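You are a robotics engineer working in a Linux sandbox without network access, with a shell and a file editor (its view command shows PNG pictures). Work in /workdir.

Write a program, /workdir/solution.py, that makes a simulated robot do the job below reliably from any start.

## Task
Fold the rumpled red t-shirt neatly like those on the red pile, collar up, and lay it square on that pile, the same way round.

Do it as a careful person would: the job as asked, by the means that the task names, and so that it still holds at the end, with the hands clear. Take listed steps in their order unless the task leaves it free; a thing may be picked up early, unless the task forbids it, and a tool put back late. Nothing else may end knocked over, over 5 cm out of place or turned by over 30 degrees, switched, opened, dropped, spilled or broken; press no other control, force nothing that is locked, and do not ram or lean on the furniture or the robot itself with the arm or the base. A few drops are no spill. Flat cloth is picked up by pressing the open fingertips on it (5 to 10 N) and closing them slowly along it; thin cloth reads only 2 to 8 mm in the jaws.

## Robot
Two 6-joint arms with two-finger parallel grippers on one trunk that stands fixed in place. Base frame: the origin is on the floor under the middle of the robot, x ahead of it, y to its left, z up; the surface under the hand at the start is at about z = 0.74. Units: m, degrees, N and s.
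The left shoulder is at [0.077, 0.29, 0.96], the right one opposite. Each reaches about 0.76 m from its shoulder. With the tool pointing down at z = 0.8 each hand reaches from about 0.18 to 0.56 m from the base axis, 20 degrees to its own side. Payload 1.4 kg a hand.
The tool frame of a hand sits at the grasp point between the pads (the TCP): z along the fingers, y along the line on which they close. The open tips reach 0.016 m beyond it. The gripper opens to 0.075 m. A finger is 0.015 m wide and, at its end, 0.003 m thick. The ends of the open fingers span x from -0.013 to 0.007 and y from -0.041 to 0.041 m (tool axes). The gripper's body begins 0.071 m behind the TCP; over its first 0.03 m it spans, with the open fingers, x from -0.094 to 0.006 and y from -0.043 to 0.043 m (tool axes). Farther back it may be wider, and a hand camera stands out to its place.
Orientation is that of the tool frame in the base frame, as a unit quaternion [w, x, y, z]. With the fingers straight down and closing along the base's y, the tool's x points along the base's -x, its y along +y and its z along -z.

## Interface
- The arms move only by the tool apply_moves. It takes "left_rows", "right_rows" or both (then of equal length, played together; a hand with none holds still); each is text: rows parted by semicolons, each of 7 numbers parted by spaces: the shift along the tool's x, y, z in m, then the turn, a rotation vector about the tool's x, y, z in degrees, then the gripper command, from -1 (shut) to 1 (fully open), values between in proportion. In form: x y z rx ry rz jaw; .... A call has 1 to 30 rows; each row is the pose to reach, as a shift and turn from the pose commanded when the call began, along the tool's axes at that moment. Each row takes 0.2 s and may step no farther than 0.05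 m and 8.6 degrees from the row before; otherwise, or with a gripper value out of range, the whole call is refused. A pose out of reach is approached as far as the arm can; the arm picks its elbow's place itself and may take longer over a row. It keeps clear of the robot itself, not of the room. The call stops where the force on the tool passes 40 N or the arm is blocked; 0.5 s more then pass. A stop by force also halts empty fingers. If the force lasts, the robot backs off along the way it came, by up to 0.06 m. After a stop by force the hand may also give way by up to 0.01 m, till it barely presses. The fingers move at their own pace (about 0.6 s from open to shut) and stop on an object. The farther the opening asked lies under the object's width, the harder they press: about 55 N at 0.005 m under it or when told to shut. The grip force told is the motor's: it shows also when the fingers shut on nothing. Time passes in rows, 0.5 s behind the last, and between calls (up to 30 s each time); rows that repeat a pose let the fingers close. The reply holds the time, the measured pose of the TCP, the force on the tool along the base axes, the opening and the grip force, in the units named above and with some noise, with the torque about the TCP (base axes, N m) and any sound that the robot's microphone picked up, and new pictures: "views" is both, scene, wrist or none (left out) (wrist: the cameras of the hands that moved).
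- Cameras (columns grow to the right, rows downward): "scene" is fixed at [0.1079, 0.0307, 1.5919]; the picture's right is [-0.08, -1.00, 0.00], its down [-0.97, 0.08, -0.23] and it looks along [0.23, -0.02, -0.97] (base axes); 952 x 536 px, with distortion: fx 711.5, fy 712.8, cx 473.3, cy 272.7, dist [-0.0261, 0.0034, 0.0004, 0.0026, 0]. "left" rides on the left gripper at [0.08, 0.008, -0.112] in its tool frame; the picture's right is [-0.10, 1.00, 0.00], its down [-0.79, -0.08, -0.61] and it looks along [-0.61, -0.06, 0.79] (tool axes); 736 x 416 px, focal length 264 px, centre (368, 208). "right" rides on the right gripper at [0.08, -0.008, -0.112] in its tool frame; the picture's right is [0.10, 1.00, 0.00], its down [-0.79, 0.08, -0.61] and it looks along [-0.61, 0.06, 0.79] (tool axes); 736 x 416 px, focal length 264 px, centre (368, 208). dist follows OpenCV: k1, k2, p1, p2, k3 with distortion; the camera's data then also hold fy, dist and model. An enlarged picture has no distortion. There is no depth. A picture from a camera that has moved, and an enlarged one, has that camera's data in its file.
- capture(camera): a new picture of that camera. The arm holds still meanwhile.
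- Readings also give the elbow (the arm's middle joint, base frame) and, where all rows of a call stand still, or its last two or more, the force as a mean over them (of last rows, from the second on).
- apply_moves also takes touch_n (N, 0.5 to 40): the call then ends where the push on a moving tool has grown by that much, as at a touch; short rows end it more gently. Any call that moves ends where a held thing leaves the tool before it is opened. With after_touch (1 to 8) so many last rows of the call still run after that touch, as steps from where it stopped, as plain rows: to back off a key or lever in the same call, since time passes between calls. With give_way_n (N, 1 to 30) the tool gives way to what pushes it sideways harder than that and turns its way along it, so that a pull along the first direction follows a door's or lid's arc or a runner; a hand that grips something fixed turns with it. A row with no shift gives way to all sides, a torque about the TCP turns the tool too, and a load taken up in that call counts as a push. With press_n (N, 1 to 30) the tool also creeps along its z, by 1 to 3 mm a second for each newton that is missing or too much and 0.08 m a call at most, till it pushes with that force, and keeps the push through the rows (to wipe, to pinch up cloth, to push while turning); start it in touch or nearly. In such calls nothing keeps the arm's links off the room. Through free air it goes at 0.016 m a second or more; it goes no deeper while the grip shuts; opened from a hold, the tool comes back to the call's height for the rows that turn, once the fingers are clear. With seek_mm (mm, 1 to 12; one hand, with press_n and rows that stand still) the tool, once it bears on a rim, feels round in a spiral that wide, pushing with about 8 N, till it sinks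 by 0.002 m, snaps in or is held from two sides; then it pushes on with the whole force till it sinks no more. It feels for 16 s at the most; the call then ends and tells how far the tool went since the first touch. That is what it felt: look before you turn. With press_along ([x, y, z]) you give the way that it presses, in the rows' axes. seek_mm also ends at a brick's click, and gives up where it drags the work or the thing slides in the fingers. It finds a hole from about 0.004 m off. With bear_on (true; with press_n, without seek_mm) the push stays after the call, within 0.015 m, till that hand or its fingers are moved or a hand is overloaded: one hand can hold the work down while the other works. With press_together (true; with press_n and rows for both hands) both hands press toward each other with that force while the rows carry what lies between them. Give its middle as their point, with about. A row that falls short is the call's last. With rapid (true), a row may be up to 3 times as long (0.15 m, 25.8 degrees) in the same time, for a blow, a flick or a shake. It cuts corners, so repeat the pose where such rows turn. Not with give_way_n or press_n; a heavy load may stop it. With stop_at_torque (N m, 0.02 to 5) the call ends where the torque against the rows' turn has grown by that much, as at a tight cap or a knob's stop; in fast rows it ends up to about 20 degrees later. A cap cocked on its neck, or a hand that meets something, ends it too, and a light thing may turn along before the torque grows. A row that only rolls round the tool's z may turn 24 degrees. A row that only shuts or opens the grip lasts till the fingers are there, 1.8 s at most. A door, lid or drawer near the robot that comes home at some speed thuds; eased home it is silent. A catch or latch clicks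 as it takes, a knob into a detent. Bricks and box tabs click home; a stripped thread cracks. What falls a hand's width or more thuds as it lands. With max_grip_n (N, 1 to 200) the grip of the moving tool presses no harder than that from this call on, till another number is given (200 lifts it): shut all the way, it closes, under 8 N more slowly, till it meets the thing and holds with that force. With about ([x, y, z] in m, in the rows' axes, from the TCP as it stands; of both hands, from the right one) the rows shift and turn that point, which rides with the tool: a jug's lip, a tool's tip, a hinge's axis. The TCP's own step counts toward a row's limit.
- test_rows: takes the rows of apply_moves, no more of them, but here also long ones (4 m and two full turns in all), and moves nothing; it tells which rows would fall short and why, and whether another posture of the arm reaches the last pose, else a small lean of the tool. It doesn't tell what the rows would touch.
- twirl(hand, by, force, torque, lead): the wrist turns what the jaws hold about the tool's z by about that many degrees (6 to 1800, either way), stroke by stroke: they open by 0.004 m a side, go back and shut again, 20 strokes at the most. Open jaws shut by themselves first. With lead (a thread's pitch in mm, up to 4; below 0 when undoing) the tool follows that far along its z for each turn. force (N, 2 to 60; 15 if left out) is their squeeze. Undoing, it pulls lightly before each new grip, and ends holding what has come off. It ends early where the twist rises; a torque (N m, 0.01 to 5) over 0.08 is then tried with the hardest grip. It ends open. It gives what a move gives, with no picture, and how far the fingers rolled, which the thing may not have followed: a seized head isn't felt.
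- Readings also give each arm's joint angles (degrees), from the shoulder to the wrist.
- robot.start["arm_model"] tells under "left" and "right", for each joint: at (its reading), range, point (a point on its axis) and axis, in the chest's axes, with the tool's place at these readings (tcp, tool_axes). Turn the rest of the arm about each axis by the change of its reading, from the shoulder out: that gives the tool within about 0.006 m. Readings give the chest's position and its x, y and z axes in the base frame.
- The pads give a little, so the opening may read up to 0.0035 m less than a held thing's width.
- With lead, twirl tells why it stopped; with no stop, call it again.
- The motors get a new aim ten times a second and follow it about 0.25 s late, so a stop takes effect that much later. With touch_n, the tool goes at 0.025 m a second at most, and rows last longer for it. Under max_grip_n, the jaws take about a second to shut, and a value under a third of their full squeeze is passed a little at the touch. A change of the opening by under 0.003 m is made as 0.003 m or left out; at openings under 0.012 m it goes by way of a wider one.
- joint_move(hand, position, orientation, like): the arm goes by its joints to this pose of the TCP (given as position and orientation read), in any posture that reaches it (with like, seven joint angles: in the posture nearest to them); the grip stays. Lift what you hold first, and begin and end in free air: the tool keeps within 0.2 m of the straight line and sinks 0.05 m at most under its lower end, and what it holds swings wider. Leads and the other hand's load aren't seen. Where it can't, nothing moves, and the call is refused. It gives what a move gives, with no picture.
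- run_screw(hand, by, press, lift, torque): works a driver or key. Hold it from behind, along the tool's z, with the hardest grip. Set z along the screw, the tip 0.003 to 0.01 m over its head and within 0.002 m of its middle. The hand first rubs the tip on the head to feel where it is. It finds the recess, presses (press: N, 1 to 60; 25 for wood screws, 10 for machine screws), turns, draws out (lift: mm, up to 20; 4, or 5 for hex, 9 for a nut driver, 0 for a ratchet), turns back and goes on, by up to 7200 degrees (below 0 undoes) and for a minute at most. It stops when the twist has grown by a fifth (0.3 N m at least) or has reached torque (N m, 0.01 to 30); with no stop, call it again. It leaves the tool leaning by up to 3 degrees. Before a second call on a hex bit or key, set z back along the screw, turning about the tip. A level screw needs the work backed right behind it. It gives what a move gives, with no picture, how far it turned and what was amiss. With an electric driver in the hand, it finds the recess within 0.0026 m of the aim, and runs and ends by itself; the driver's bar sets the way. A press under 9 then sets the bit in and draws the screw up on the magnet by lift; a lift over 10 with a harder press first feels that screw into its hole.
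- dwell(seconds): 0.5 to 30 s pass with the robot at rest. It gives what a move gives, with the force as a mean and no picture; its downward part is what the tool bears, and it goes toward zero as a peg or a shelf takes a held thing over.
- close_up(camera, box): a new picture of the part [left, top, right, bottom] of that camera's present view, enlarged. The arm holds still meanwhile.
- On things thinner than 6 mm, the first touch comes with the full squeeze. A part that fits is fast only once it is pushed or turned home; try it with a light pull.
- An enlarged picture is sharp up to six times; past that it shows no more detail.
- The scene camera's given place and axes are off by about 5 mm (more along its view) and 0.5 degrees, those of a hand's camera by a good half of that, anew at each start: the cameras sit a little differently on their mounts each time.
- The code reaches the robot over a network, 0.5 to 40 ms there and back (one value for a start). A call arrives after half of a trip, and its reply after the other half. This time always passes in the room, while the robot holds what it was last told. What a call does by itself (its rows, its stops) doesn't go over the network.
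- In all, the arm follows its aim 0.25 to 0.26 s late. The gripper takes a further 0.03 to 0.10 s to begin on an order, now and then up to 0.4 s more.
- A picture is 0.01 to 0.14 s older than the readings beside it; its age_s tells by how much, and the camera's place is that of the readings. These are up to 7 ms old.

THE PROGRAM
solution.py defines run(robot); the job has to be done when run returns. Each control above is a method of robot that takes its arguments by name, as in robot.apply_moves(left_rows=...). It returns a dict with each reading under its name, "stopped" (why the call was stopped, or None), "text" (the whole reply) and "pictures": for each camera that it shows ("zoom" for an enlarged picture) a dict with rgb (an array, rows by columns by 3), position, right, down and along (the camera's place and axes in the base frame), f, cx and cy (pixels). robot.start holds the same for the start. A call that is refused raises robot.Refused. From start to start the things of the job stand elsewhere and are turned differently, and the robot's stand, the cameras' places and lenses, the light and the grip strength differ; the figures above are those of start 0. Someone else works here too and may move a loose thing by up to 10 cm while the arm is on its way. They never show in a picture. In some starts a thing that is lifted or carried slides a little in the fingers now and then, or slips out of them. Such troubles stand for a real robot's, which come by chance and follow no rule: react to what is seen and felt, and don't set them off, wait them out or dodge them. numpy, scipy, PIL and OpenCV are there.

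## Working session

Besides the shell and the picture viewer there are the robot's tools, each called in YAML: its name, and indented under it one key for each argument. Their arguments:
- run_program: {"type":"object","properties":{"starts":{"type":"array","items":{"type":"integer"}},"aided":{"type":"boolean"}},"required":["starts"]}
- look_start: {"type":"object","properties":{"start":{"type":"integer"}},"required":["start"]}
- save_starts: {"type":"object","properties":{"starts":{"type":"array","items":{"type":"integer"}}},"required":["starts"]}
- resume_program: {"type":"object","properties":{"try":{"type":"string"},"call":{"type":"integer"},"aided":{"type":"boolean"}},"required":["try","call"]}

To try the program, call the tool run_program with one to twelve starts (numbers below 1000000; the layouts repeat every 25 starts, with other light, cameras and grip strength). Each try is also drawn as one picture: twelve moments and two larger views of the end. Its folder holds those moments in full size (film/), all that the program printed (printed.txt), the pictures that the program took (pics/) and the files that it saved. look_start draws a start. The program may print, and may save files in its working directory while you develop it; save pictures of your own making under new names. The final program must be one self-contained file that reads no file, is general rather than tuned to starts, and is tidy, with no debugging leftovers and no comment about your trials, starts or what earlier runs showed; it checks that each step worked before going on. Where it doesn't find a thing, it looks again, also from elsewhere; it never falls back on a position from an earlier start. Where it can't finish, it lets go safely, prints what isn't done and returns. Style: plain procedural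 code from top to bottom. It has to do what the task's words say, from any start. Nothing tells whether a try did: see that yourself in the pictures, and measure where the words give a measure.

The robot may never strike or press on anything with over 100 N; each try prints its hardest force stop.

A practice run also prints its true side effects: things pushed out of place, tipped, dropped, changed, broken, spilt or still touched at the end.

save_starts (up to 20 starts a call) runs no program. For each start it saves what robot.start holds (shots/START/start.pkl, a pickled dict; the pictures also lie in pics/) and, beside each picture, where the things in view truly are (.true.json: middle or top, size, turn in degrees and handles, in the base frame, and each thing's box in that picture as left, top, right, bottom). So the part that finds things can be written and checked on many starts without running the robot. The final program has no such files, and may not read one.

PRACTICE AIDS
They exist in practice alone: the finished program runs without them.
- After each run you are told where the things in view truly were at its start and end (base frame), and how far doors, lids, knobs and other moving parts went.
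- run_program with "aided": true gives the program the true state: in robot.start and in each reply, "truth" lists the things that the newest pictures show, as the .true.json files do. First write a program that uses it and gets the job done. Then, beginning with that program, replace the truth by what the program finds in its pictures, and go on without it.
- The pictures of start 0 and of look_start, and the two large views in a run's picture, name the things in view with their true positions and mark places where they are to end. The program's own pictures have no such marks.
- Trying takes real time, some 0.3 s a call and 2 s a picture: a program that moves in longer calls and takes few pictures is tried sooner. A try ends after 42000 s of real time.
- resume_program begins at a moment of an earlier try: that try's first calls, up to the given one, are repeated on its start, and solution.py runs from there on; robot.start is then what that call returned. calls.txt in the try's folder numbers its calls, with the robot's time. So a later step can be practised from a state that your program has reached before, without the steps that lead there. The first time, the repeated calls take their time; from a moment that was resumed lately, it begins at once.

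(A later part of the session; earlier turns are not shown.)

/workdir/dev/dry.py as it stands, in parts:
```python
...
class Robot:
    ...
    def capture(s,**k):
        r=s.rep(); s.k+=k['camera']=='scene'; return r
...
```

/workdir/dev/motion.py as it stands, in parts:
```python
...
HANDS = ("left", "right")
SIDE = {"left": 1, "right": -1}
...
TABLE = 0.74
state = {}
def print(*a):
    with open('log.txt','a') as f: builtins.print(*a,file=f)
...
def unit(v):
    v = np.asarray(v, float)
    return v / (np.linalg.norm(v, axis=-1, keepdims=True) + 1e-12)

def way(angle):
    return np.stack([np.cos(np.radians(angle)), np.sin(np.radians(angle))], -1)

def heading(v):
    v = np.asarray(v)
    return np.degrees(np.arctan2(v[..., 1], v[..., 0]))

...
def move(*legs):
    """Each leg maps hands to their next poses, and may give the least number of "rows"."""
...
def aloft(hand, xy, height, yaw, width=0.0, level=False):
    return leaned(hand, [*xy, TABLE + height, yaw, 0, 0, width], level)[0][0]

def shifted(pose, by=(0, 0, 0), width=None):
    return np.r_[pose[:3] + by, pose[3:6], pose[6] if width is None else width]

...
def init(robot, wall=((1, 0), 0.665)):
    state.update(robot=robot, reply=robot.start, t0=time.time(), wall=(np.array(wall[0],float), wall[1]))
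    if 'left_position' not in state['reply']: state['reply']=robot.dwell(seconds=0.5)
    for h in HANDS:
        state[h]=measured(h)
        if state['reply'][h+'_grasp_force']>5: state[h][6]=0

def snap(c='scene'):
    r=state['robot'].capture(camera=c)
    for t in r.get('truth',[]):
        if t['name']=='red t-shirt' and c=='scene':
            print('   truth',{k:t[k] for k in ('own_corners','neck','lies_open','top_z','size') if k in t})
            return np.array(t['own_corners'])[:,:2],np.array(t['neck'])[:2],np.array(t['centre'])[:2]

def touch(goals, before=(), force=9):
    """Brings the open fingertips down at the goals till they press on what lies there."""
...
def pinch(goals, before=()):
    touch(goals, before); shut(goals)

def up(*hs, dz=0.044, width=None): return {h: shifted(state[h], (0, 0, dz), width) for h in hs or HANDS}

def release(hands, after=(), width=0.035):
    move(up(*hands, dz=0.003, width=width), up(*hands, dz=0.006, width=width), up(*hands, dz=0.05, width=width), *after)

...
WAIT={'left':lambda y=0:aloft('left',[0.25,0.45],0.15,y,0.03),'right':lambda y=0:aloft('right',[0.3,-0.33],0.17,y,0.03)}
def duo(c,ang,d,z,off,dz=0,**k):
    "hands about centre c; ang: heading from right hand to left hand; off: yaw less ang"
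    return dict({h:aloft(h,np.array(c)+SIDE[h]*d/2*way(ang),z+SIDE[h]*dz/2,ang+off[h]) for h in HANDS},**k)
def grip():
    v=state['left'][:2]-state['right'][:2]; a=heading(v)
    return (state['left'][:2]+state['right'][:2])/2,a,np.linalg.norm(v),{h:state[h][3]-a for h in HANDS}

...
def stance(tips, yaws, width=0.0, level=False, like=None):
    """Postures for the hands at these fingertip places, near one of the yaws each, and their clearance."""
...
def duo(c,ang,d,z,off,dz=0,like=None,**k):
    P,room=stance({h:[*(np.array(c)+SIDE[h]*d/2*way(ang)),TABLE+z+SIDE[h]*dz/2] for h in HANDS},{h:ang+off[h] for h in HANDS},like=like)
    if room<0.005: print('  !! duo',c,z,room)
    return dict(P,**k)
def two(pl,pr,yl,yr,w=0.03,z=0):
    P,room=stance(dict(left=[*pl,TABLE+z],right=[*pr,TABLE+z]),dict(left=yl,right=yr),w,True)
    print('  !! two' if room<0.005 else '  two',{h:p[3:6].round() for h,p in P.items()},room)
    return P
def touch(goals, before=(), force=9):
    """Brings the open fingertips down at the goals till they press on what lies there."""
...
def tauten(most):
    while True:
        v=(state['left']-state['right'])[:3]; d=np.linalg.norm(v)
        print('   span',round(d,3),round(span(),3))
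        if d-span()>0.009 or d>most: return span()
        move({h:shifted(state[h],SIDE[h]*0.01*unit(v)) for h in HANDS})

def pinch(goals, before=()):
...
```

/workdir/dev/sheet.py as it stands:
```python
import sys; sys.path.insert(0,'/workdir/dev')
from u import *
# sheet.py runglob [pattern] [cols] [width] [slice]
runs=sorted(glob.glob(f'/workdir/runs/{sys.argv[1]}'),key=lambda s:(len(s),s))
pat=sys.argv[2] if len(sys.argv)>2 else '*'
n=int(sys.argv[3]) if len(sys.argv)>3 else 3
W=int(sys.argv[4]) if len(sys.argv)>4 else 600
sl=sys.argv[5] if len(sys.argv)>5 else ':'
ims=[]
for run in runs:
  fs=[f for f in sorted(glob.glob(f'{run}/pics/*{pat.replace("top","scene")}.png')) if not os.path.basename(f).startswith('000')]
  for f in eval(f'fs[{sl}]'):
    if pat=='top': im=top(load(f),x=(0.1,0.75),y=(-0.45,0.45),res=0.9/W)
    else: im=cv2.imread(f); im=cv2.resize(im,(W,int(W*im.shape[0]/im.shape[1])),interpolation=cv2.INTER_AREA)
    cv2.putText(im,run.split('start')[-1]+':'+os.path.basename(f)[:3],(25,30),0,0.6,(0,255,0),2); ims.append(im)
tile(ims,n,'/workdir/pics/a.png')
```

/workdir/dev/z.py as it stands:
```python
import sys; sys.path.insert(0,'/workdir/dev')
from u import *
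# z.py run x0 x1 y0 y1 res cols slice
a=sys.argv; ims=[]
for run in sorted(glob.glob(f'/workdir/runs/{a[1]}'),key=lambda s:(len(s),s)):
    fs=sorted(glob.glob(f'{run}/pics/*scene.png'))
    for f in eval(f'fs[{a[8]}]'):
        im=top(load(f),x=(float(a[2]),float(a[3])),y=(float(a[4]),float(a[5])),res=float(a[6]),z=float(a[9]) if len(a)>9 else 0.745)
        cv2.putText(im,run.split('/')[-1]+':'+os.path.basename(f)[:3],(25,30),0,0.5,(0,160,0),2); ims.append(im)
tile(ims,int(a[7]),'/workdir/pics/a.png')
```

View /workdir/pics/a.png

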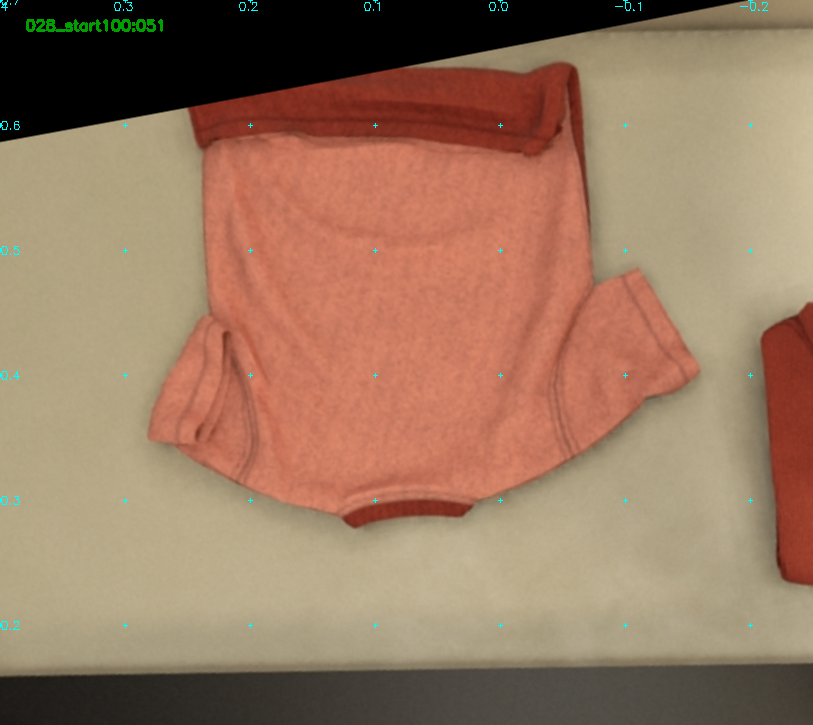

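```bash
cd /workdir; cat >> dev/motion.py <<'E'

def silhouette():
    import u, cv2
    p=state['robot'].capture(camera='scene')['pictures']['scene']
    if isinstance(p,int): return np.array([[0.3,0.3],[0.3,-0.12]])
    p={k:(np.array(v) if isinstance(v,list) else v) for k,v in p.items()}
    im=u.top(p,0.745,(0.15,0.7),(-0.19,0.45),0.002,False).astype(float)
    m=(im[...,2]>1.45*im[...,1])&(im[...,2]>60)
    m=cv2.morphologyEx(m.astype(np.uint8),cv2.MORPH_OPEN,np.ones((5,5)))
    n,l,s,_=cv2.connectedComponentsWithStats(m); i,j=np.nonzero(l==1+s[1:,4].argmax())
    return np.c_[0.7-i*0.002,0.45-j*0.002]
def carry(src,dst,yaw,apex,end=0.02):
    legs=[]
    for k,z in ((0.12,0.5),(0.4,1),(0.7,0.9),(1,0)):
        P,room=stance({h:[*(src[h]+k*(dst[h]-src[h])),TABLE+max(end,z*apex[h])] for h in src},yaw)
        if room<0.005: print('  !! carry',room)
        legs.append(dict(P,step=0.035))
    move(*legs)
E
cat > solution.py <<'E'
import sys; sys.path.insert(0,'/workdir/dev')
from motion import *
from motion import print
DRY=[[[0.61,0.25],[0.61,-0.05],[0.3,-0.12],[0.3,0.3],[0.2,0.1],[0.4,0.09]]]
def run(robot):
    init(robot); W=[dict(left=aloft('left',[0.25,0.45],0.15,0,0.03),right=aloft('right',[0.3,-0.33],0.17,30,0.035))]
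    pinch(two([0.222,0.247],[0.232,-0.038],0,0,0.045))
    c,a,d,off=grip(); y=0.1
    D=lambda x,z,**k: duo([x,y],90,d,z,off,**k)
    move(up(),D(0.33,0.26),D(0.3,0.45),D(0.215,0.46)); d=tauten(0.30); snap()
    move(D(0.215,0.40),D(0.25,0.35),D(0.39,0.21),D(0.55,0.05),D(0.61,0.012))
    release(HANDS,W,0.03); c,n,m=snap()
    S=silhouette(); hm=(c[0]+c[1])/2; a=unit(hm-n); b=np.array([-a[1],a[0]]); A=heading(a); T=0.083
    for side,corner in ((-1,c[1]),(1,c[0])):
        s=(S-n)@a; t=(S-n)@b*side; k=np.argmax(t-0.5*s-(s>0.15)); print(s[k],t[k])
        sl=S[k]-side*b*0.012+a*0.015; he=corner-a*0.025-side*b*0.002
        src=dict(left=he,right=sl) if side<0 else dict(left=sl,right=he)
        dst={h:p-2*((p-n)@b-side*T)*b+side*b*0.005 for h,p in src.items()}
        pinch(two(src['left'],src['right'],A,A,0.045)); yaw={h:state[h][3] for h in HANDS}
        carry(src,dst,yaw,{h:0.45*np.linalg.norm(dst[h]-src[h]) for h in HANDS})
        release(HANDS,W,0.03); snap()
E
python3 dev/dry.py 100
```

```text
  !! two {'left': array([0., 0., 0.]), 'right': array([45., 28., 28.])} -0.09527036325618421
  !! tight right [5.8500e-01 2.4800e-01 8.0000e-01 4.5000e+01 4.9038e+01 4.9947e+01
  !! tight right [5.8500e-01 2.4800e-01 7.6000e-01 4.5000e+01 4.5579e+01 4.6337e+01
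  !! tight right [ 0.585  0.248  0.739 45.    42.12  42.726  0.045] -0.029
  !! tight right [ 0.584  0.247  0.738 45.    42.12  42.726  0.   ] -0.027
  !! tight right [ 0.584  0.247  0.738 45.    42.12  42.726  0.   ] -0.027
  !! tight right [ 0.584  0.247  0.74  45.    42.12  42.726  0.   ] -0.027
  !! carry -8.455510060889626e-05
  !! tight right [ 0.584  0.245  0.744 38.571 43.246 42.337  0.   ] -0.024
dry time 44.6
```

```bash
cd /workdir; sed -i 's/ if side<0 else dict(left=sl,right=he)//' solution.py; python3 dev/dry.py 100
```

```text
dry time 41.8
```

resume_program:
  try: "022_start100"
  call: 31
  aided: true

```text
start 100: the program ran to its end; ended at 98 s after 16 calls; force stops 1, the hardest at 47 N; side effects: tee is still touched; picture: runs/029_start100/film.png
truly, at the start (base frame, m): red t-shirt middle [0.372, 0.009, 0.762], its own corners (two of the hem, then the upper outer ends) [[0.334, -0.031, 0.743], [0.374, 0.016, 0.742], [0.426, -0.036, 0.741], [0.289, 0.1, 0.741]], the middle of its top edge [0.402, 0.059, 0.742], 22% lying open; folded red t-shirt middle [0.333, -0.297, 0.771], turned -89.0 degrees; folded red t-shirt middle [0.344, -0.304, 0.75], turned -91.0 degrees; balancer pack middle [0.385, -0.547, 0.749], turned -86.0 degrees; fuse pack middle [0.305, -0.547, 0.748], turned -95.0 degrees; bolt pack middle [0.23, -0.547, 0.748], turned -83.0 degrees
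truly, at the end (base frame, m): red t-shirt middle [0.482, 0.112, 0.749], its own corners (two of the hem, then the upper outer ends) [[0.592, 0.235, 0.754], [0.552, 0.032, 0.773], [0.375, 0.128, 0.773], [0.379, 0.301, 0.752]], the middle of its top edge [0.296, 0.065, 0.742], 57% lying open
truly, parts that move: flat card box inner wall turns from 90 (shut) to 0 (open) degrees: -0 at the start, -0 to -0 on the way, -0 at the end
```

```bash
cd /workdir; cut -c1-200 runs/029_start100/log.txt | tail -24; tail -1 runs/029*/calls.txt; python3 dev/z.py '029_*' 0.12 0.7 -0.25 0.4 0.0012 3 1: 0.745
```

```text
[22] t=63.1 lr | [0.222 0.246 0.742] [ -0. -15.  -0.] e=[-0. -1.  3.] F=[-0.8, 0.1, 6.6] w=0.0456 | [ 0.229 -0.037  0.746] [  0. -16.   0.] e=[-3.  1.  7.] F=[-0.8, -1.2, 8.8] w=0.0453  
[41] t=64.2 lr | [0.218 0.242 0.743] [  0. -16.  -2.] e=[-2. -5.  3.] F=[1.9, -1.8, -0.2] w=0.0021 | [ 0.225 -0.031  0.747] [ -0. -17.   2.] e=[-5.  7.  7.] F=[3.9, 3.2, 7.4] w=0.0033  
[118] t=69.0 lr | [0.214 0.24  1.2  ] [ 27.  59. -12.] e=[-1. -3. -0.] F=[1.5, -0.2, -0.6] w=0.0021 | [ 0.216 -0.039  1.202] [-2. 20. 40.] e=[1. 3. 2.] F=[2.7, 3.0, 5.6] w=0.0032  
   span 0.285 0.279
[131] t=69.7 lr | [0.213 0.245 1.202] [ 26.  59. -14.] e=[-2. -7.  2.] F=[-0.6, -0.7, -3.7] w=0.0021 | [ 0.216 -0.046  1.204] [-2. 20. 41.] e=[1. 7. 4.] F=[0.8, 6.1, 5.1] w=0.0032  
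   span 0.305 0.291
   truth {'own_corners': [[0.194, 0.235, 1.175], [0.194, -0.045, 1.186], [0.212, -0.07, 0.931], [0.217, 0.253, 0.911]], 'neck': [0.228, 0.083, 0.849], 'lies_open': 0.16, 'top_z': 1.22}
[214] t=74.8 lr | [0.611 0.239 0.755] [-17.  40.  -1.] e=[ 1. -7.  3.] F=[-7.9, 0.2, 4.5] w=0.0021 | [ 0.611 -0.038  0.757] [-17.  40.   2.] e=[1. 8. 5.] F=[2.1, 2.1, 3.4] w=0.0032  
[237] t=78.7 lr | [0.252 0.45  0.89 ] [-0.  0. -0.] e=[ 2. -0.  0.] F=[1.8, 0.6, 0.5] w=0.0301 | [ 0.301 -0.331  0.912] [30. -0. -1.] e=[ 1. -1.  2.] F=[2.6, 0.6, 0.5] w=0.0362  
   truth {'own_corners': [[0.589, 0.242, 0.753], [0.59, -0.043, 0.751], [0.393, -0.154, 0.753], [0.373, 0.306, 0.753]], 'neck': [0.289, 0.075, 0.746], 'lies_open': 0.8, 'top_z': 0.771}
0.09767921552761887 0.24173698693716286
  two {'left': array([-10.,  34.,  -6.]), 'right': array([ 5., 20.,  2.])} 0.02293837554201006
[273] t=83.8 lr | [ 0.57  -0.049  0.751] [-10.  36.  -8.] e=[ 5. -6. 12.] F=[0.8, -1.6, 7.8] w=0.0451 | [ 0.419 -0.144  0.743] [ 5. 20.  2.] e=[-1.  1.  4.] F=[-5.2, -1.7, 11.9] w=0.0451  
[297] t=84.9 lr | [ 0.571 -0.051  0.752] [-10.  37.  -8.] e=[ 9. -8. 12.] F=[5.8, -4.5, 5.7] w=0.0027 | [ 0.422 -0.141  0.743] [ 5. 21.  2.] e=[4. 4. 3.] F=[0.8, -0.5, 5.3] w=0.0019  
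  !! arms -0.023
[368] t=89.0 lr | [0.555 0.062 0.763] [-11.  20. -21.] e=[-1. -4.  3.] F=[5.7, -2.6, 0.0] w=0.0027 | [0.396 0.145 0.76 ] [  5.  50. -10.] e=[-1.  2.  0.] F=[-3.5, -11.6, 1.8] w=0.0019  
  !! arms -0.01
[398] t=93.2 lr | [0.252 0.45  0.891] [-0. -0. -0.] e=[ 2. -0.  1.] F=[5.1, 2.7, 0.2] w=0.0297 | [ 0.301 -0.33   0.911] [30. -0. -1.] e=[1. 0. 1.] F=[-0.9, 0.7, 0.1] w=0.0359  
   truth {'own_corners': [[0.591, 0.233, 0.754], [0.553, 0.033, 0.773], [0.374, 0.123, 0.773], [0.378, 0.295, 0.752]], 'neck': [0.296, 0.058, 0.742], 'lies_open': 0.56, 'top_z': 0.79}
0.10828959958442201 0.23297073340101698
  !! two {'left': array([20., 24.,  8.]), 'right': array([50., 26., 30.])} -0.030247912757347506
  !! arms -0.035
[420] t=97.5 lr | [0.57  0.289 0.787] [ 2. 25. 16.] e=[ 6. 51. 48.] F=[-7.3, 4.1, 1.7] w=0.0447 | [0.408 0.249 0.758] [38. 35. 23.] e=[ 14. -56.  19.] F=[-4.4, -10.3, 4.4] w=0.045  ['stops so far: 1, 
   truth {'own_corners': [[0.592, 0.235, 0.754], [0.552, 0.032, 0.773], [0.375, 0.128, 0.773], [0.379, 0.301, 0.752]], 'neck': [0.296, 0.065, 0.742], 'lies_open': 0.57, 'top_z': 0.789}
47 97.5 s capture
```

View /workdir/pics/a.png

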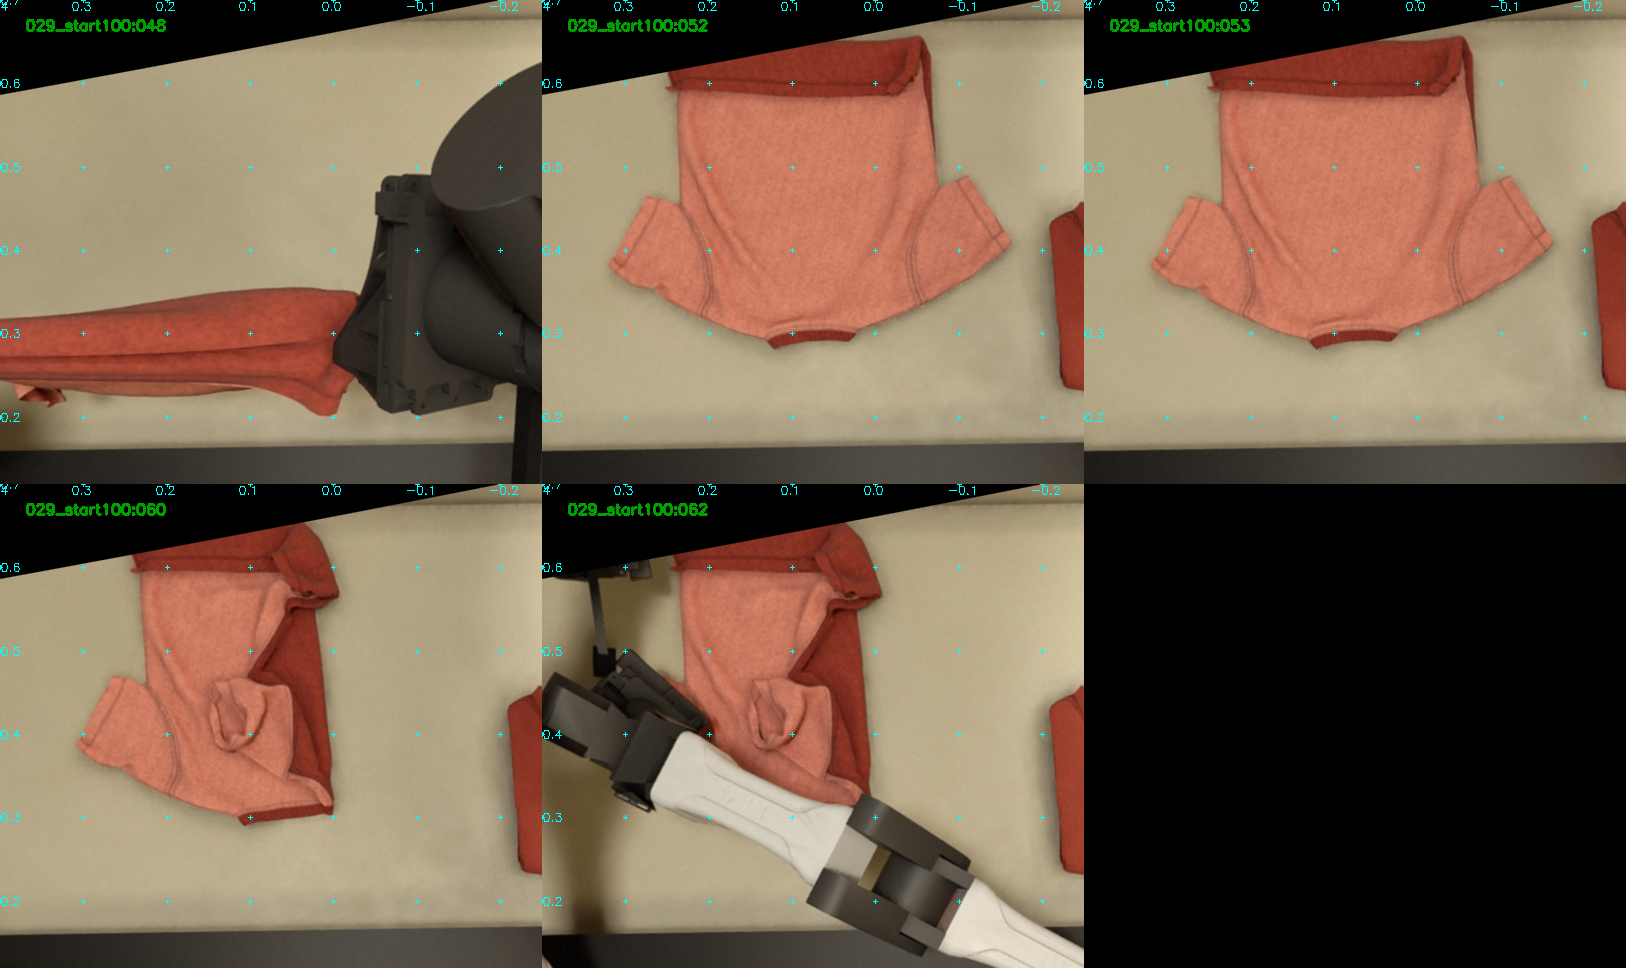

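```bash
cd /workdir; python3 dev/z.py '02[1467]_*' 0.16 0.5 -0.46 -0.12 0.0007 4 -1: 0.8
```

```text
(no output)
```

View /workdir/pics/a.png

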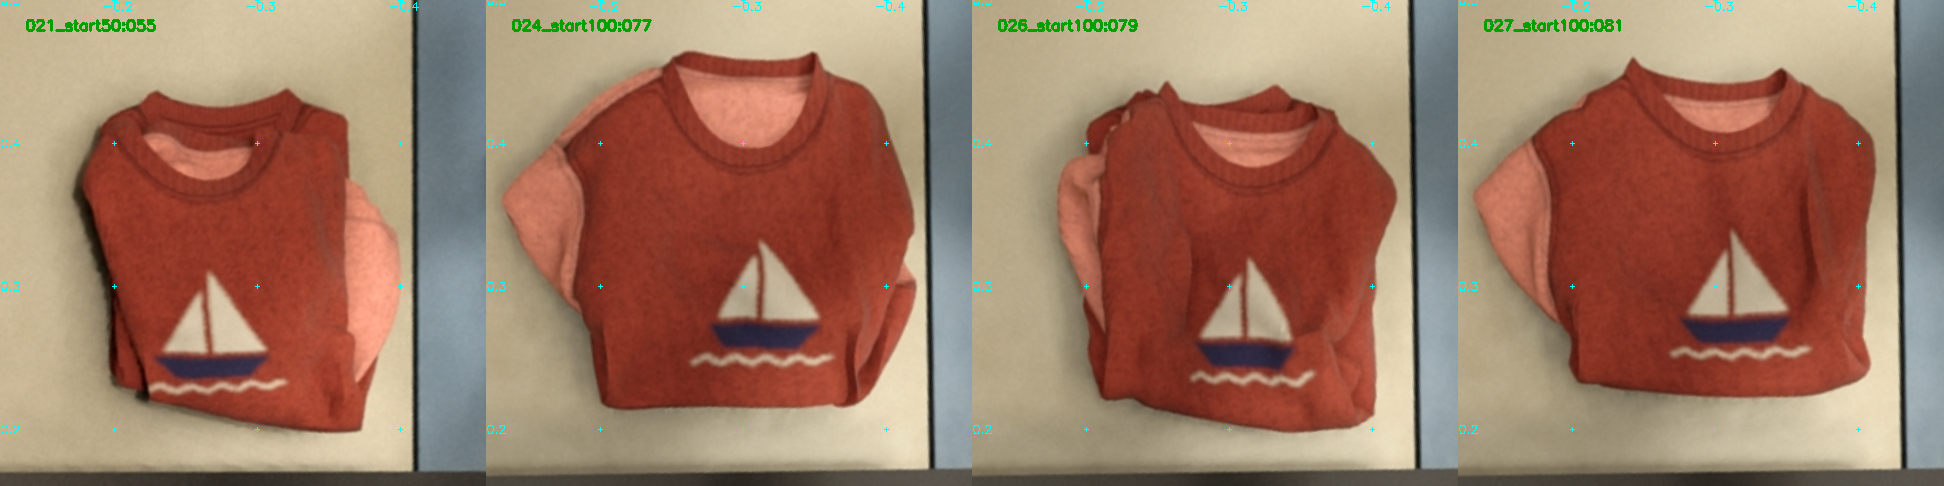

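```bash
cd /workdir; cat > solution.py <<'E'
import sys; sys.path.insert(0,'/workdir/dev')
from motion import *
from motion import print
def run(robot):
    init(robot); W=[dict(left=WAIT['left'](),right=WAIT['right'](30))]
    ps=np.array([0.58,0.108-0.085]); ph=np.array([0.225,0.098-0.095])
    pinch(two(ps,ph,-10,-10))
    c,a,d,off=grip(); A=55; C=np.array([0.34,0.12]); N=way(A-90); d+=0.015
    D=lambda q,z,e=0,**k: duo(C+q*N,A,d+e,z,off,**k)
    move(up(),duo(c+[0,0.07],20,d,0.17,off),D(0.17,0.345)); d=tauten(0.385)
    move(D(-0.02,0.172,dz=0.025,step=0.035),D(0.0,0.16,dz=0.025),D(0.13,0.045,step=0.035),D(0.165,0.018))
    release(HANDS,W,0.025); c,n,m=snap()
E
python3 dev/dry.py 100
```

```text
dry time 17.0
```

resume_program:
  try: "022_start100"
  call: 31
  aided: true

```text
start 100: the program ran to its end; ended at 78 s after 7 calls; force stops 0; side effects: none; picture: runs/030_start100/film.png
truly, at the start (base frame, m): red t-shirt middle [0.372, 0.009, 0.762], its own corners (two of the hem, then the upper outer ends) [[0.334, -0.031, 0.743], [0.374, 0.016, 0.742], [0.426, -0.036, 0.741], [0.289, 0.1, 0.741]], the middle of its top edge [0.402, 0.059, 0.742], 22% lying open; folded red t-shirt middle [0.333, -0.297, 0.771], turned -89.0 degrees; folded red t-shirt middle [0.344, -0.304, 0.75], turned -91.0 degrees; balancer pack middle [0.385, -0.547, 0.749], turned -86.0 degrees; fuse pack middle [0.305, -0.547, 0.748], turned -95.0 degrees; bolt pack middle [0.23, -0.547, 0.748], turned -83.0 degrees
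truly, at the end (base frame, m): red t-shirt middle [0.427, 0.075, 0.749], its own corners (two of the hem, then the upper outer ends) [[0.294, -0.086, 0.741], [0.371, -0.146, 0.744], [0.437, 0.188, 0.748], [0.525, 0.141, 0.741]], the middle of its top edge [0.531, 0.243, 0.742], 50% lying open; folded red t-shirt middle [0.333, -0.297, 0.771], turned -89.0 degrees; folded red t-shirt middle [0.344, -0.304, 0.75], turned -91.0 degrees; bolt pack middle [0.23, -0.547, 0.748], turned -83.0 degrees; balancer pack middle [0.385, -0.547, 0.749], turned -86.0 degrees
```

```bash
cd /workdir; cut -c1-200 runs/030_start100/log.txt | tail -24; tail -1 runs/030*/calls.txt; python3 dev/z.py '030_*' 0.18 0.65 -0.25 0.35 0.0007 1 -1: 0.755
```

```text
  two {'left': array([-10.,  30.,  -5.]), 'right': array([-10., -15.,   3.])} 0.018893170854148142
[39] t=64.1 lr | [0.585 0.018 0.749] [-10.  31.  -6.] e=[ 5. -5. 10.] F=[-8.0, 4.9, 8.6] w=0.0302 | [0.221 0.004 0.747] [-10. -16.   3.] e=[-4.  1.  8.] F=[-0.9, -2.5, 11.3] w=0.0304  
[106] t=65.7 lr | [0.586 0.017 0.75 ] [-10.  32.  -6.] e=[ 8. -7. 10.] F=[4.6, -3.1, 5.7] w=0.0034 | [0.215 0.005 0.748] [-10. -17.   3.] e=[-8.  1.  8.] F=[2.9, 0.2, 8.6] w=0.0041  
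[194] t=69.2 lr | [0.585 0.172 1.086] [ 41.  40. -21.] e=[-1. -3.  1.] F=[-9.3, -1.0, -5.3] w=0.0033 | [ 0.375 -0.126  1.085] [42. 20. 20.] e=[ 2.  3. -0.] F=[0.5, 0.5, -2.3] w=0.0039  
   span 0.371 0.365
[209] t=69.9 lr | [0.588 0.177 1.086] [ 41.  39. -21.] e=[-3. -5.  1.] F=[-8.7, -1.4, -5.6] w=0.0033 | [ 0.37  -0.132  1.087] [42. 21. 20.] e=[3. 5. 2.] F=[4.0, 4.1, 4.1] w=0.0039  
   span 0.391 0.379
[309] t=74.1 lr | [0.581 0.177 0.759] [41. 29. -1.] e=[-3. -3.  1.] F=[-8.1, 1.1, 2.5] w=0.0032 | [ 0.367 -0.127  0.759] [42.  0.  0.] e=[0. 2. 1.] F=[-3.2, -1.5, 1.2] w=0.0039  
[343] t=77.5 lr | [0.252 0.45  0.89 ] [-0. -0. -0.] e=[2. 0. 0.] F=[3.5, 2.2, 0.6] w=0.0282 | [ 0.3   -0.329  0.911] [30. -0. -0.] e=[0. 1. 1.] F=[2.6, 0.3, 0.3] w=0.0309  
   truth {'own_corners': [[0.294, -0.086, 0.741], [0.371, -0.146, 0.744], [0.437, 0.188, 0.748], [0.525, 0.141, 0.741]], 'neck': [0.531, 0.243, 0.742], 'lies_open': 0.5, 'top_z': 0.769}
38 77.5 s capture
```

View /workdir/pics/a.png

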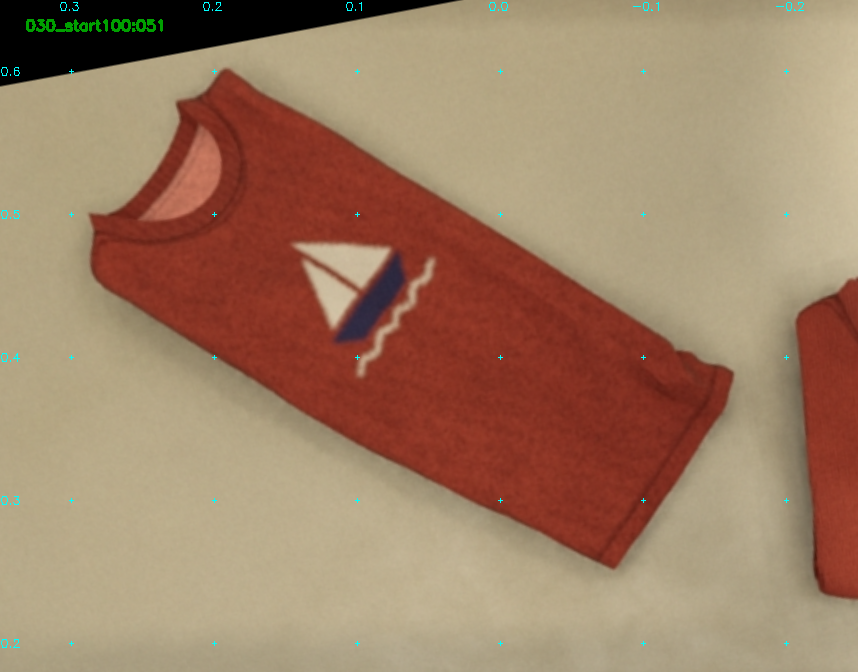

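```bash
cd /workdir; cat >> dev/motion.py <<'E'

def pinned(xy, z, inward, yaw, lean, w):
    "pose with the inner fingertip at xy, height z"
    L=np.radians(lean); k=w/2
    return np.r_[np.array(xy)-k*np.cos(L)*inward, TABLE+z-k*np.sin(L), yaw, lean*inward, w]
E
cat > solution.py <<'E'
import sys; sys.path.insert(0,'/workdir/dev')
from motion import *
from motion import print
def run(robot):
    init(robot); A=59
    mid=np.array([0.421,0.060]); b=0.048; w=0.062
    def S(c,A,half,z,L,w,**k): return dict({h:pinned(np.array(c)+SIDE[h]*half*way(A+90),z,-SIDE[h]*way(A+90),A,L,w) for h in HANDS},**k)
    touch(S(mid,A,b,0.006,4,w),[S(mid,A,0.08,0.12,4,w)],force=7); snap('left'); snap('right')
    z={h:state[h][2]-S(mid,A,b,0,4,w)[h][2] for h in HANDS}
    Z=lambda P,**k: dict({h:shifted(P[h],(0,0,z[h])) for h in HANDS},**k)
    move(Z(S(mid,A,b,0.001,8,0.03),rows=3),Z(S(mid,A,b,0.001,22,0.0),rows=3)); snap('left'); snap('right')
    d=b
    move(S(mid,A,d,0.05,50,0),S(mid,A,d,0.27,50,0)); snap('left'); snap('right')
    y=-0.297; L=50
    move(S([0.44,-0.1],25,d,0.3,L,0),S([0.48,y],0,d,0.31,L,0),S([0.49,y],0,d,0.3,L,0,rows=2))
    move(S([0.48,y],0,d,0.265,L,0),S([0.285,y],0,d,0.085,L,0,step=0.035),S([0.24,y],0,d,0.066,L,0))
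    move(S([0.24,y],0,d,0.072,L,0.025,rows=2),S([0.24,y],0,0.11,0.085,L,0.025,rows=4),S([0.25,y],0,0.15,0.15,40,0.025),dict(left=aloft('left',[0.4,0.1],0.25,-30,0.03),right=aloft('right',[0.3,-0.6],0.25,0,0.03))); snap()
    robot.close_up(camera='scene',box=[500,140,880,410])
E
python3 dev/dry.py 100
```

```text
dry time 21.0
```

resume_program:
  try: "030_start100"
  call: 38
  aided: true

```text
start 100: the program ran to its end; ended at 99 s after 14 calls; force stops 0; side effects: none; picture: runs/031_start100/film.png
truly, at the start (base frame, m): red t-shirt middle [0.372, 0.009, 0.762], its own corners (two of the hem, then the upper outer ends) [[0.334, -0.031, 0.743], [0.374, 0.016, 0.742], [0.426, -0.036, 0.741], [0.289, 0.1, 0.741]], the middle of its top edge [0.402, 0.059, 0.742], 22% lying open; folded red t-shirt middle [0.333, -0.297, 0.771], turned -89.0 degrees; folded red t-shirt middle [0.344, -0.304, 0.75], turned -91.0 degrees; balancer pack middle [0.385, -0.547, 0.749], turned -86.0 degrees; fuse pack middle [0.305, -0.547, 0.748], turned -95.0 degrees; bolt pack middle [0.23, -0.547, 0.748], turned -83.0 degrees
truly, at the end (base frame, m): red t-shirt middle [0.329, -0.287, 0.792], its own corners (two of the hem, then the upper outer ends) [[0.424, -0.217, 0.786], [0.393, -0.386, 0.782], [0.401, -0.315, 0.787], [0.409, -0.237, 0.793]], the middle of its top edge [0.442, -0.281, 0.783], 33% lying open; fuse pack middle [0.305, -0.547, 0.748], turned -95.0 degrees; bolt pack middle [0.23, -0.547, 0.748], turned -83.0 degrees; flat card box inner wall middle [0.31, -0.657, 0.741], turned to -0.0 degrees (shut 90.0, open 0.0); balancer pack middle [0.385, -0.547, 0.749], turned -86.0 degrees; flat card box wall top middle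 [0.31, -0.688, 0.741], turned to -0.0 degrees (shut 90.0, open 0.0); flat card box front wall middle [0.31, -0.719, 0.741], turned to -0.0 degrees (shut 90.0, open 0.0); flat card box left front ear middle [0.429, -0.72, 0.741], turned to -0.0 degrees (shut 90.0, open 0.0); flat card box middle [0.31, -0.82, 0.741], turned -180.0 degrees; flat card box left side middle [0.429, -0.82, 0.741], turned to -0.0 degrees (shut 90.0, open 0.0); folded red t-shirt middle [0.329, -0.297, 0.771], turned -88.0 degrees; folded red t-shirt middle [0.34, -0.304, 0.75], turned -90.0 degrees; flat card box back wall middle [0.31, -0.922, 0.741], turned to -0.0 degrees (shut 90.0, open 0.0); flat card box left back ear middle [0.429, -0.92, 0.741], turned to 0.0 degrees (shut 90.0, open 0.0); box leaflet middle [0.579, -0.892, 0.88], turned -90.0 degrees
truly, parts that move: flat card box inner wall turns from 90 (shut) to 0 (open) degrees: -0 at the start, -0 to -0 on the way, -0 at the end; flat card box wall top turns from 90 (shut) to 0 (open) degrees: -0 at the start, -0 to -0 on the way, -0 at the end; flat card box front wall turns from 90 (shut) to 0 (open) degrees: -0 at the start, -0 to -0 on the way, -0 at the end; flat card box left front ear turns from 90 (shut) to 0 (open) degrees: -0 at the start, -0 to -0 on the way, -0 at the end; flat card box left side turns from 90 (shut) to 0 (open) degrees: -0 at the start, -0 to -0 on the way, -0 at the end; flat card box back wall turns from 90 (shut) to 0 (open) degrees: -0 at the start, -0 to -0 on the way, -0 at the end; flat card box left back ear turns from 90 (shut) to 0 (open) degrees: 0 at the start, 0 to 0 on the way, 0 at the end
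```

```bash
cd /workdir; cut -c1-200 runs/031_start100/log.txt | tail -14; python3 dev/sheet.py '031_*' '*' 3 560 1:
```

```text
[33] t=82.6 lr | [0.353 0.1   0.744] [59.  3. -2.] e=[-1. -1.  2.] F=[1.2, 0.1, 4.8] w=0.0621 | [0.489 0.021 0.749] [59.  9. 11.] e=[0. 1. 6.] F=[8.0, 6.1, 6.0] w=0.0616  
[89] t=84.6 lr | [0.381 0.082 0.747] [ 59.  19. -12.] e=[ 1. -3.  1.] F=[1.4, -1.7, 3.6] w=0.0036 | [0.465 0.036 0.75 ] [59. -3. 24.] e=[3. 1. 4.] F=[8.7, 5.0, 2.9] w=0.0035  
[157] t=87.4 lr | [0.377 0.086 1.006] [ 59.  42. -25.] e=[-3.  1. -4.] F=[0.3, 0.5, -3.7] w=0.0036 | [0.462 0.035 1.007] [59. -5. 57.] e=[ 0. -1. -3.] F=[-2.1, -0.1, -1.4] w=0.0034  
[248] t=91.6 lr | [ 0.489 -0.25   1.034] [  1.  18. -73.] e=[-1. -1. -6.] F=[7.5, -6.9, 0.8] w=0.0036 | [ 0.49  -0.345  1.04 ] [ 0. 29. 47.] e=[-0. -0. -0.] F=[4.2, -3.4, 2.3] w=0.0034  
[340] t=94.9 lr | [ 0.242 -0.252  0.807] [ -0.   0. -51.] e=[ 2. -3.  1.] F=[2.8, -4.9, -0.5] w=0.0036 | [ 0.241 -0.345  0.806] [-0.  0. 50.] e=[1. 0. 0.] F=[2.4, -3.0, -1.1] w=0.0034  
[401] t=98.7 lr | [0.4   0.099 0.989] [-30.   9.  -5.] e=[-0. -1. -1.] F=[-7.1, 3.7, -3.4] w=0.0305 | [ 0.3   -0.599  0.989] [ 0.  6. -7.] e=[-0.  1. -1.] F=[-0.4, 0.4, -2.4] w=0.0306  
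   truth {'own_corners': [[0.424, -0.217, 0.786], [0.393, -0.386, 0.782], [0.401, -0.315, 0.787], [0.409, -0.237, 0.793]], 'neck': [0.442, -0.281, 0.783], 'lies_open': 0.33, 'top_z': 0.822}
```

View /workdir/pics/a.png

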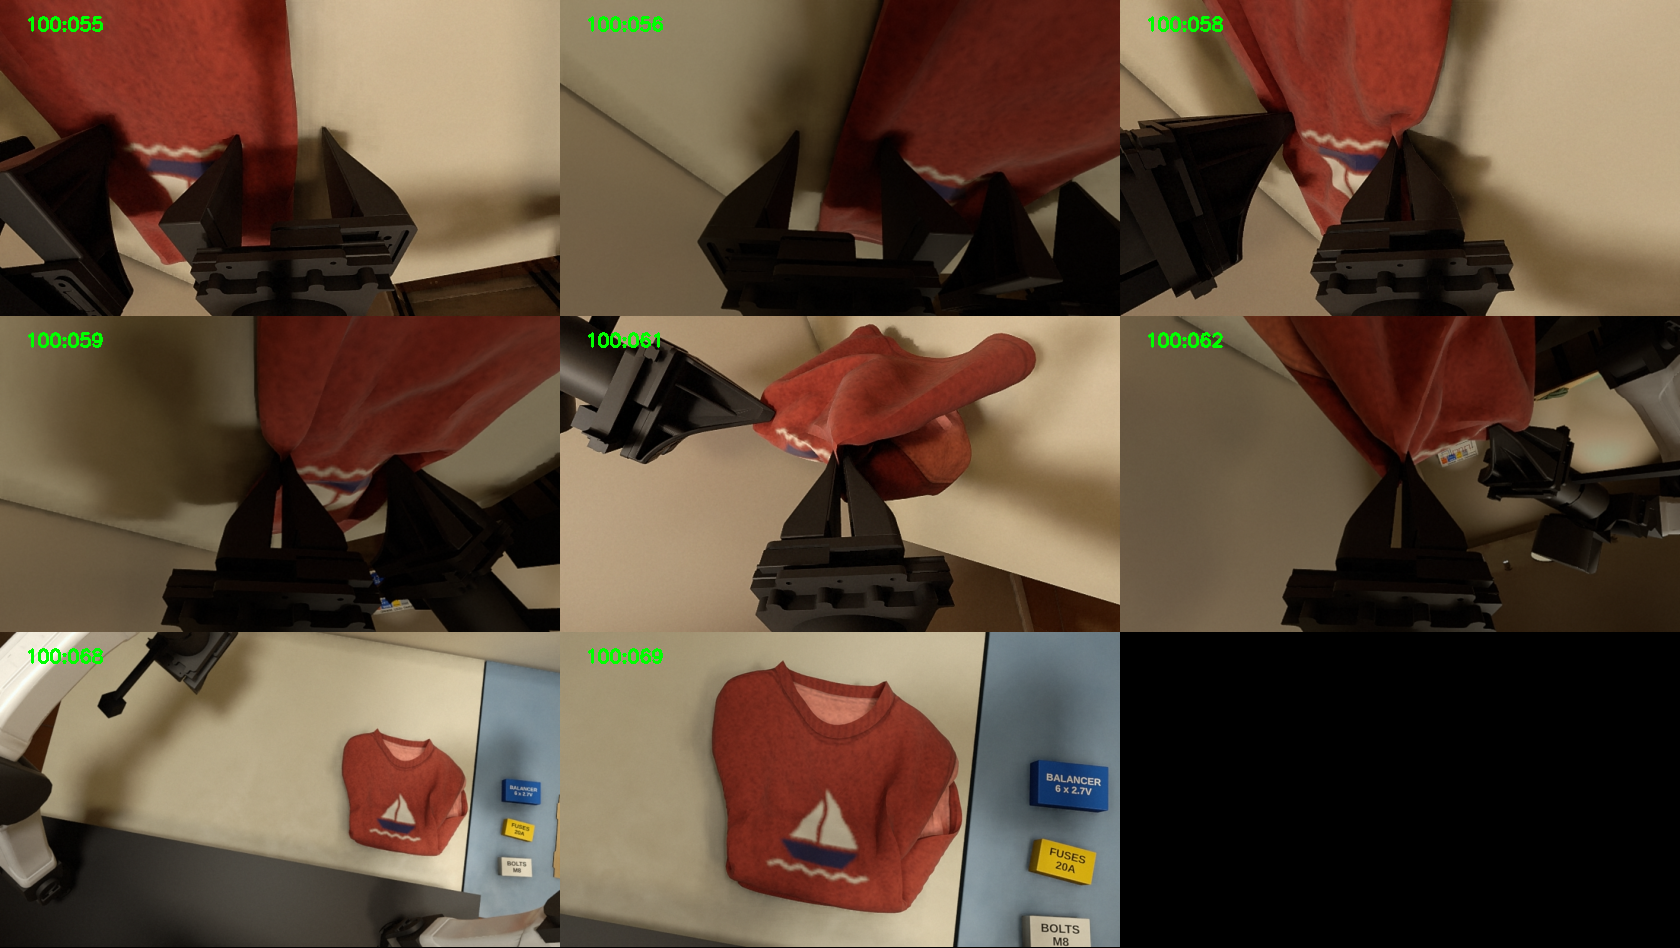

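```bash
cd /workdir; ls runs/031_start100/film; python3 dev/z.py '031_*' 0.16 0.5 -0.46 -0.12 0.0006 2 0::1 0.79; cp pics/a.png pics/b.png; python3 - <<'E'
import cv2,glob,numpy as np
a=cv2.imread('/workdir/pics/b.png'); f=cv2.imread('/workdir/runs/031_start100/film.png'); print(f.shape)
f=f[int(f.shape[0]*0.58):]; f=cv2.resize(f,(a.shape[1],int(f.shape[0]*a.shape[1]/f.shape[1])),interpolation=cv2.INTER_AREA)
cv2.imwrite('/workdir/pics/a.png',np.vstack([a,f]))
E
```

```text
00_60s.png
01_66s.png
02_66s.png
03_74s.png
04_78s.png
05_83s.png
06_83s.png
07_92s.png
08_99s.png
09_99s.png
10_99s.png
11_99s.png
(1000, 1280, 3)
```

View /workdir/pics/a.png

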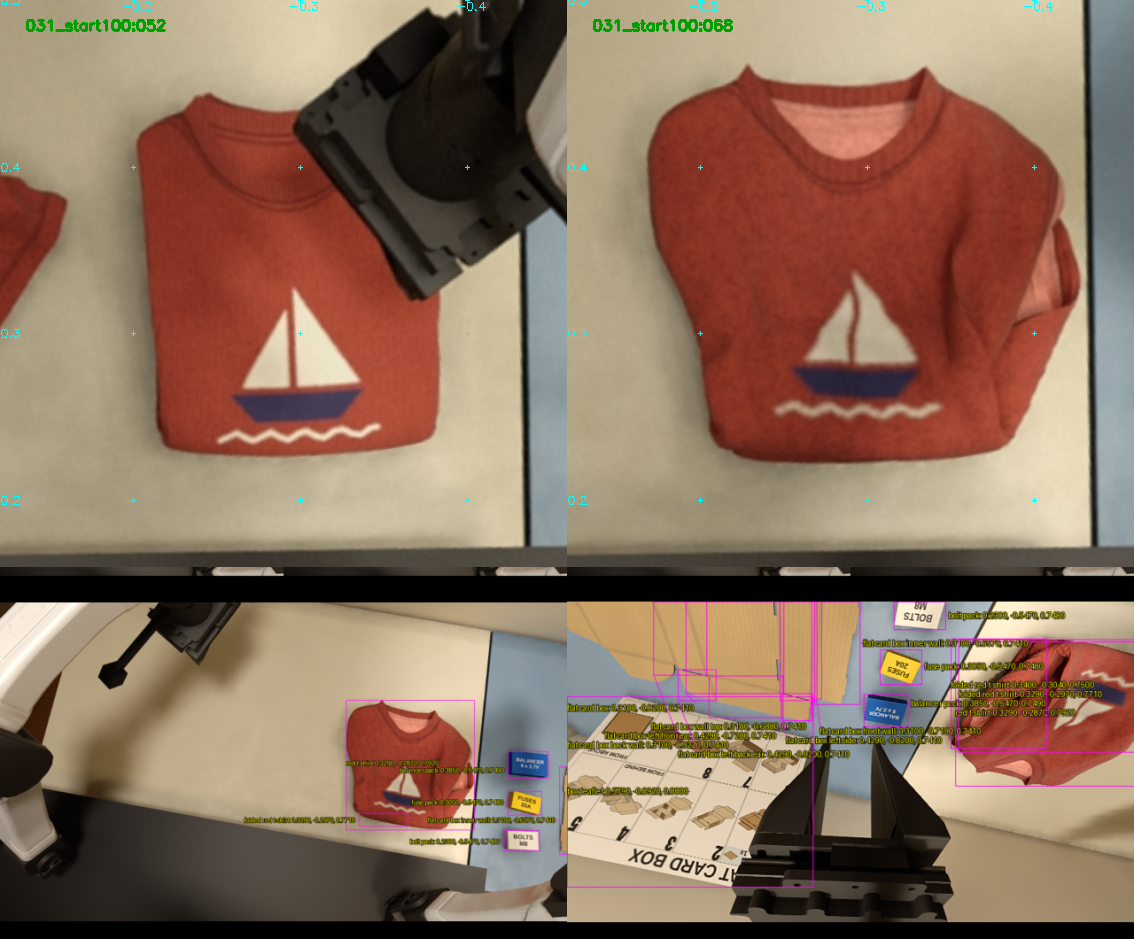

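```bash
cd /workdir; cat >> dev/motion.py <<'E'

def S(c,A,half,z,L,w,**k): return dict({h:pinned(np.array(c)+SIDE[h]*half*way(A+90),z,-SIDE[h]*way(A+90),A,L,w) for h in HANDS},**k)
def plough(mid,A,b,w,z0,L0=4):
    touch(S(mid,A,b,z0,L0,w),[S(mid,A,0.08,0.12,L0,w)],force=7)
    z={h:state[h][2]-S(mid,A,b,0,L0,w)[h][2] for h in HANDS}
    Z=lambda P,**k: dict({h:shifted(P[h],(0,0,z[h])) for h in HANDS},**k)
    move(Z(S(mid,A,b,0.001,L0+4,w/2),rows=3),Z(S(mid,A,b,0.001,22,0.0),rows=3))
E
cat > solution.py <<'E'
import sys; sys.path.insert(0,'/workdir/dev')
from motion import *
from motion import print
DRY=[[[0.61,0.25],[0.61,-0.05],[0.3,-0.12],[0.3,0.3],[0.48,0.15],[0.4,0.09]]]
def run(robot):
    init(robot); A=59; a=way(A);  W=[dict(left=WAIT['left'](),right=WAIT['right'](30))]
    mid=np.array([0.424,0.065]); b=0.068
    plough(mid,A,b,0.045,0.005); L=40
    move(S(mid+0.015*a,A,b,0.05,L,0),S(mid+0.06*a,A,b,0.12,L,0),S(mid+0.12*a,A,b,0.15,L,0)); snap('left')
    move(S(mid+0.06*a,A,b,0.135,L,0),S(mid-0.06*a,A,b,0.05,L,0,step=0.03),S(mid-0.1*a,A,b,0.025,L,0))
    e=mid-0.1*a
    move(S(e,A,b,0.03,L,0.025,rows=2),S(e,A,0.11,0.045,L,0.025,rows=3),S(e,A,0.14,0.12,20,0.025),*W); c,n,m=snap()
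    g=n-0.055*a; b=0.062
    plough(g,A,b,0.06,0.009,6); snap('left'); snap('right')
    y=-0.297; d=b; L=30
    move(S(g-0.02*a,A,d,0.07,L,0),S(g-0.12*a,A,d,0.24,L,0)); snap('left')
    move(S([0.3,-0.12],25,d,0.27,L,0),S([0.23,y],0,d,0.27,L,0),S([0.225,y],0,d,0.25,L,0,rows=2))
    move(S([0.225,y],0,d,0.215,L,0),S([0.35,y],0,d,0.1,L,0,step=0.03),S([0.395,y],0,d,0.066,L,0))
    move(S([0.395,y],0,d,0.072,L,0.025,rows=2),S([0.395,y],0,0.11,0.085,L,0.025,rows=4),S([0.39,y],0,0.15,0.15,40,0.025),dict(left=aloft('left',[0.4,0.1],0.25,-30,0.03),right=aloft('right',[0.3,-0.6],0.25,0,0.03))); snap()
    robot.close_up(camera='scene',box=[500,140,880,410])
E
python3 dev/dry.py 100
```

```text
dry time 39.5
```

resume_program:
  try: "030_start100"
  call: 38
  aided: true

```text
start 100: the program ran to its end; ended at 94 s after 7 calls; force stops 0; side effects: tee is still touched; picture: runs/032_start100/film.png
truly, at the start (base frame, m): red t-shirt middle [0.372, 0.009, 0.762], its own corners (two of the hem, then the upper outer ends) [[0.334, -0.031, 0.743], [0.374, 0.016, 0.742], [0.426, -0.036, 0.741], [0.289, 0.1, 0.741]], the middle of its top edge [0.402, 0.059, 0.742], 22% lying open; folded red t-shirt middle [0.333, -0.297, 0.771], turned -89.0 degrees; folded red t-shirt middle [0.344, -0.304, 0.75], turned -91.0 degrees; balancer pack middle [0.385, -0.547, 0.749], turned -86.0 degrees; fuse pack middle [0.305, -0.547, 0.748], turned -95.0 degrees; bolt pack middle [0.23, -0.547, 0.748], turned -83.0 degrees
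truly, at the end (base frame, m): red t-shirt middle [0.403, 0.049, 0.757], its own corners (two of the hem, then the upper outer ends) [[0.352, 0.03, 0.741], [0.417, -0.029, 0.743], [0.411, 0.109, 0.759], [0.438, 0.075, 0.741]], the middle of its top edge [0.474, 0.156, 0.742], 29% lying open; folded red t-shirt middle [0.333, -0.297, 0.771], turned -89.0 degrees; folded red t-shirt middle [0.344, -0.304, 0.75], turned -91.0 degrees
```

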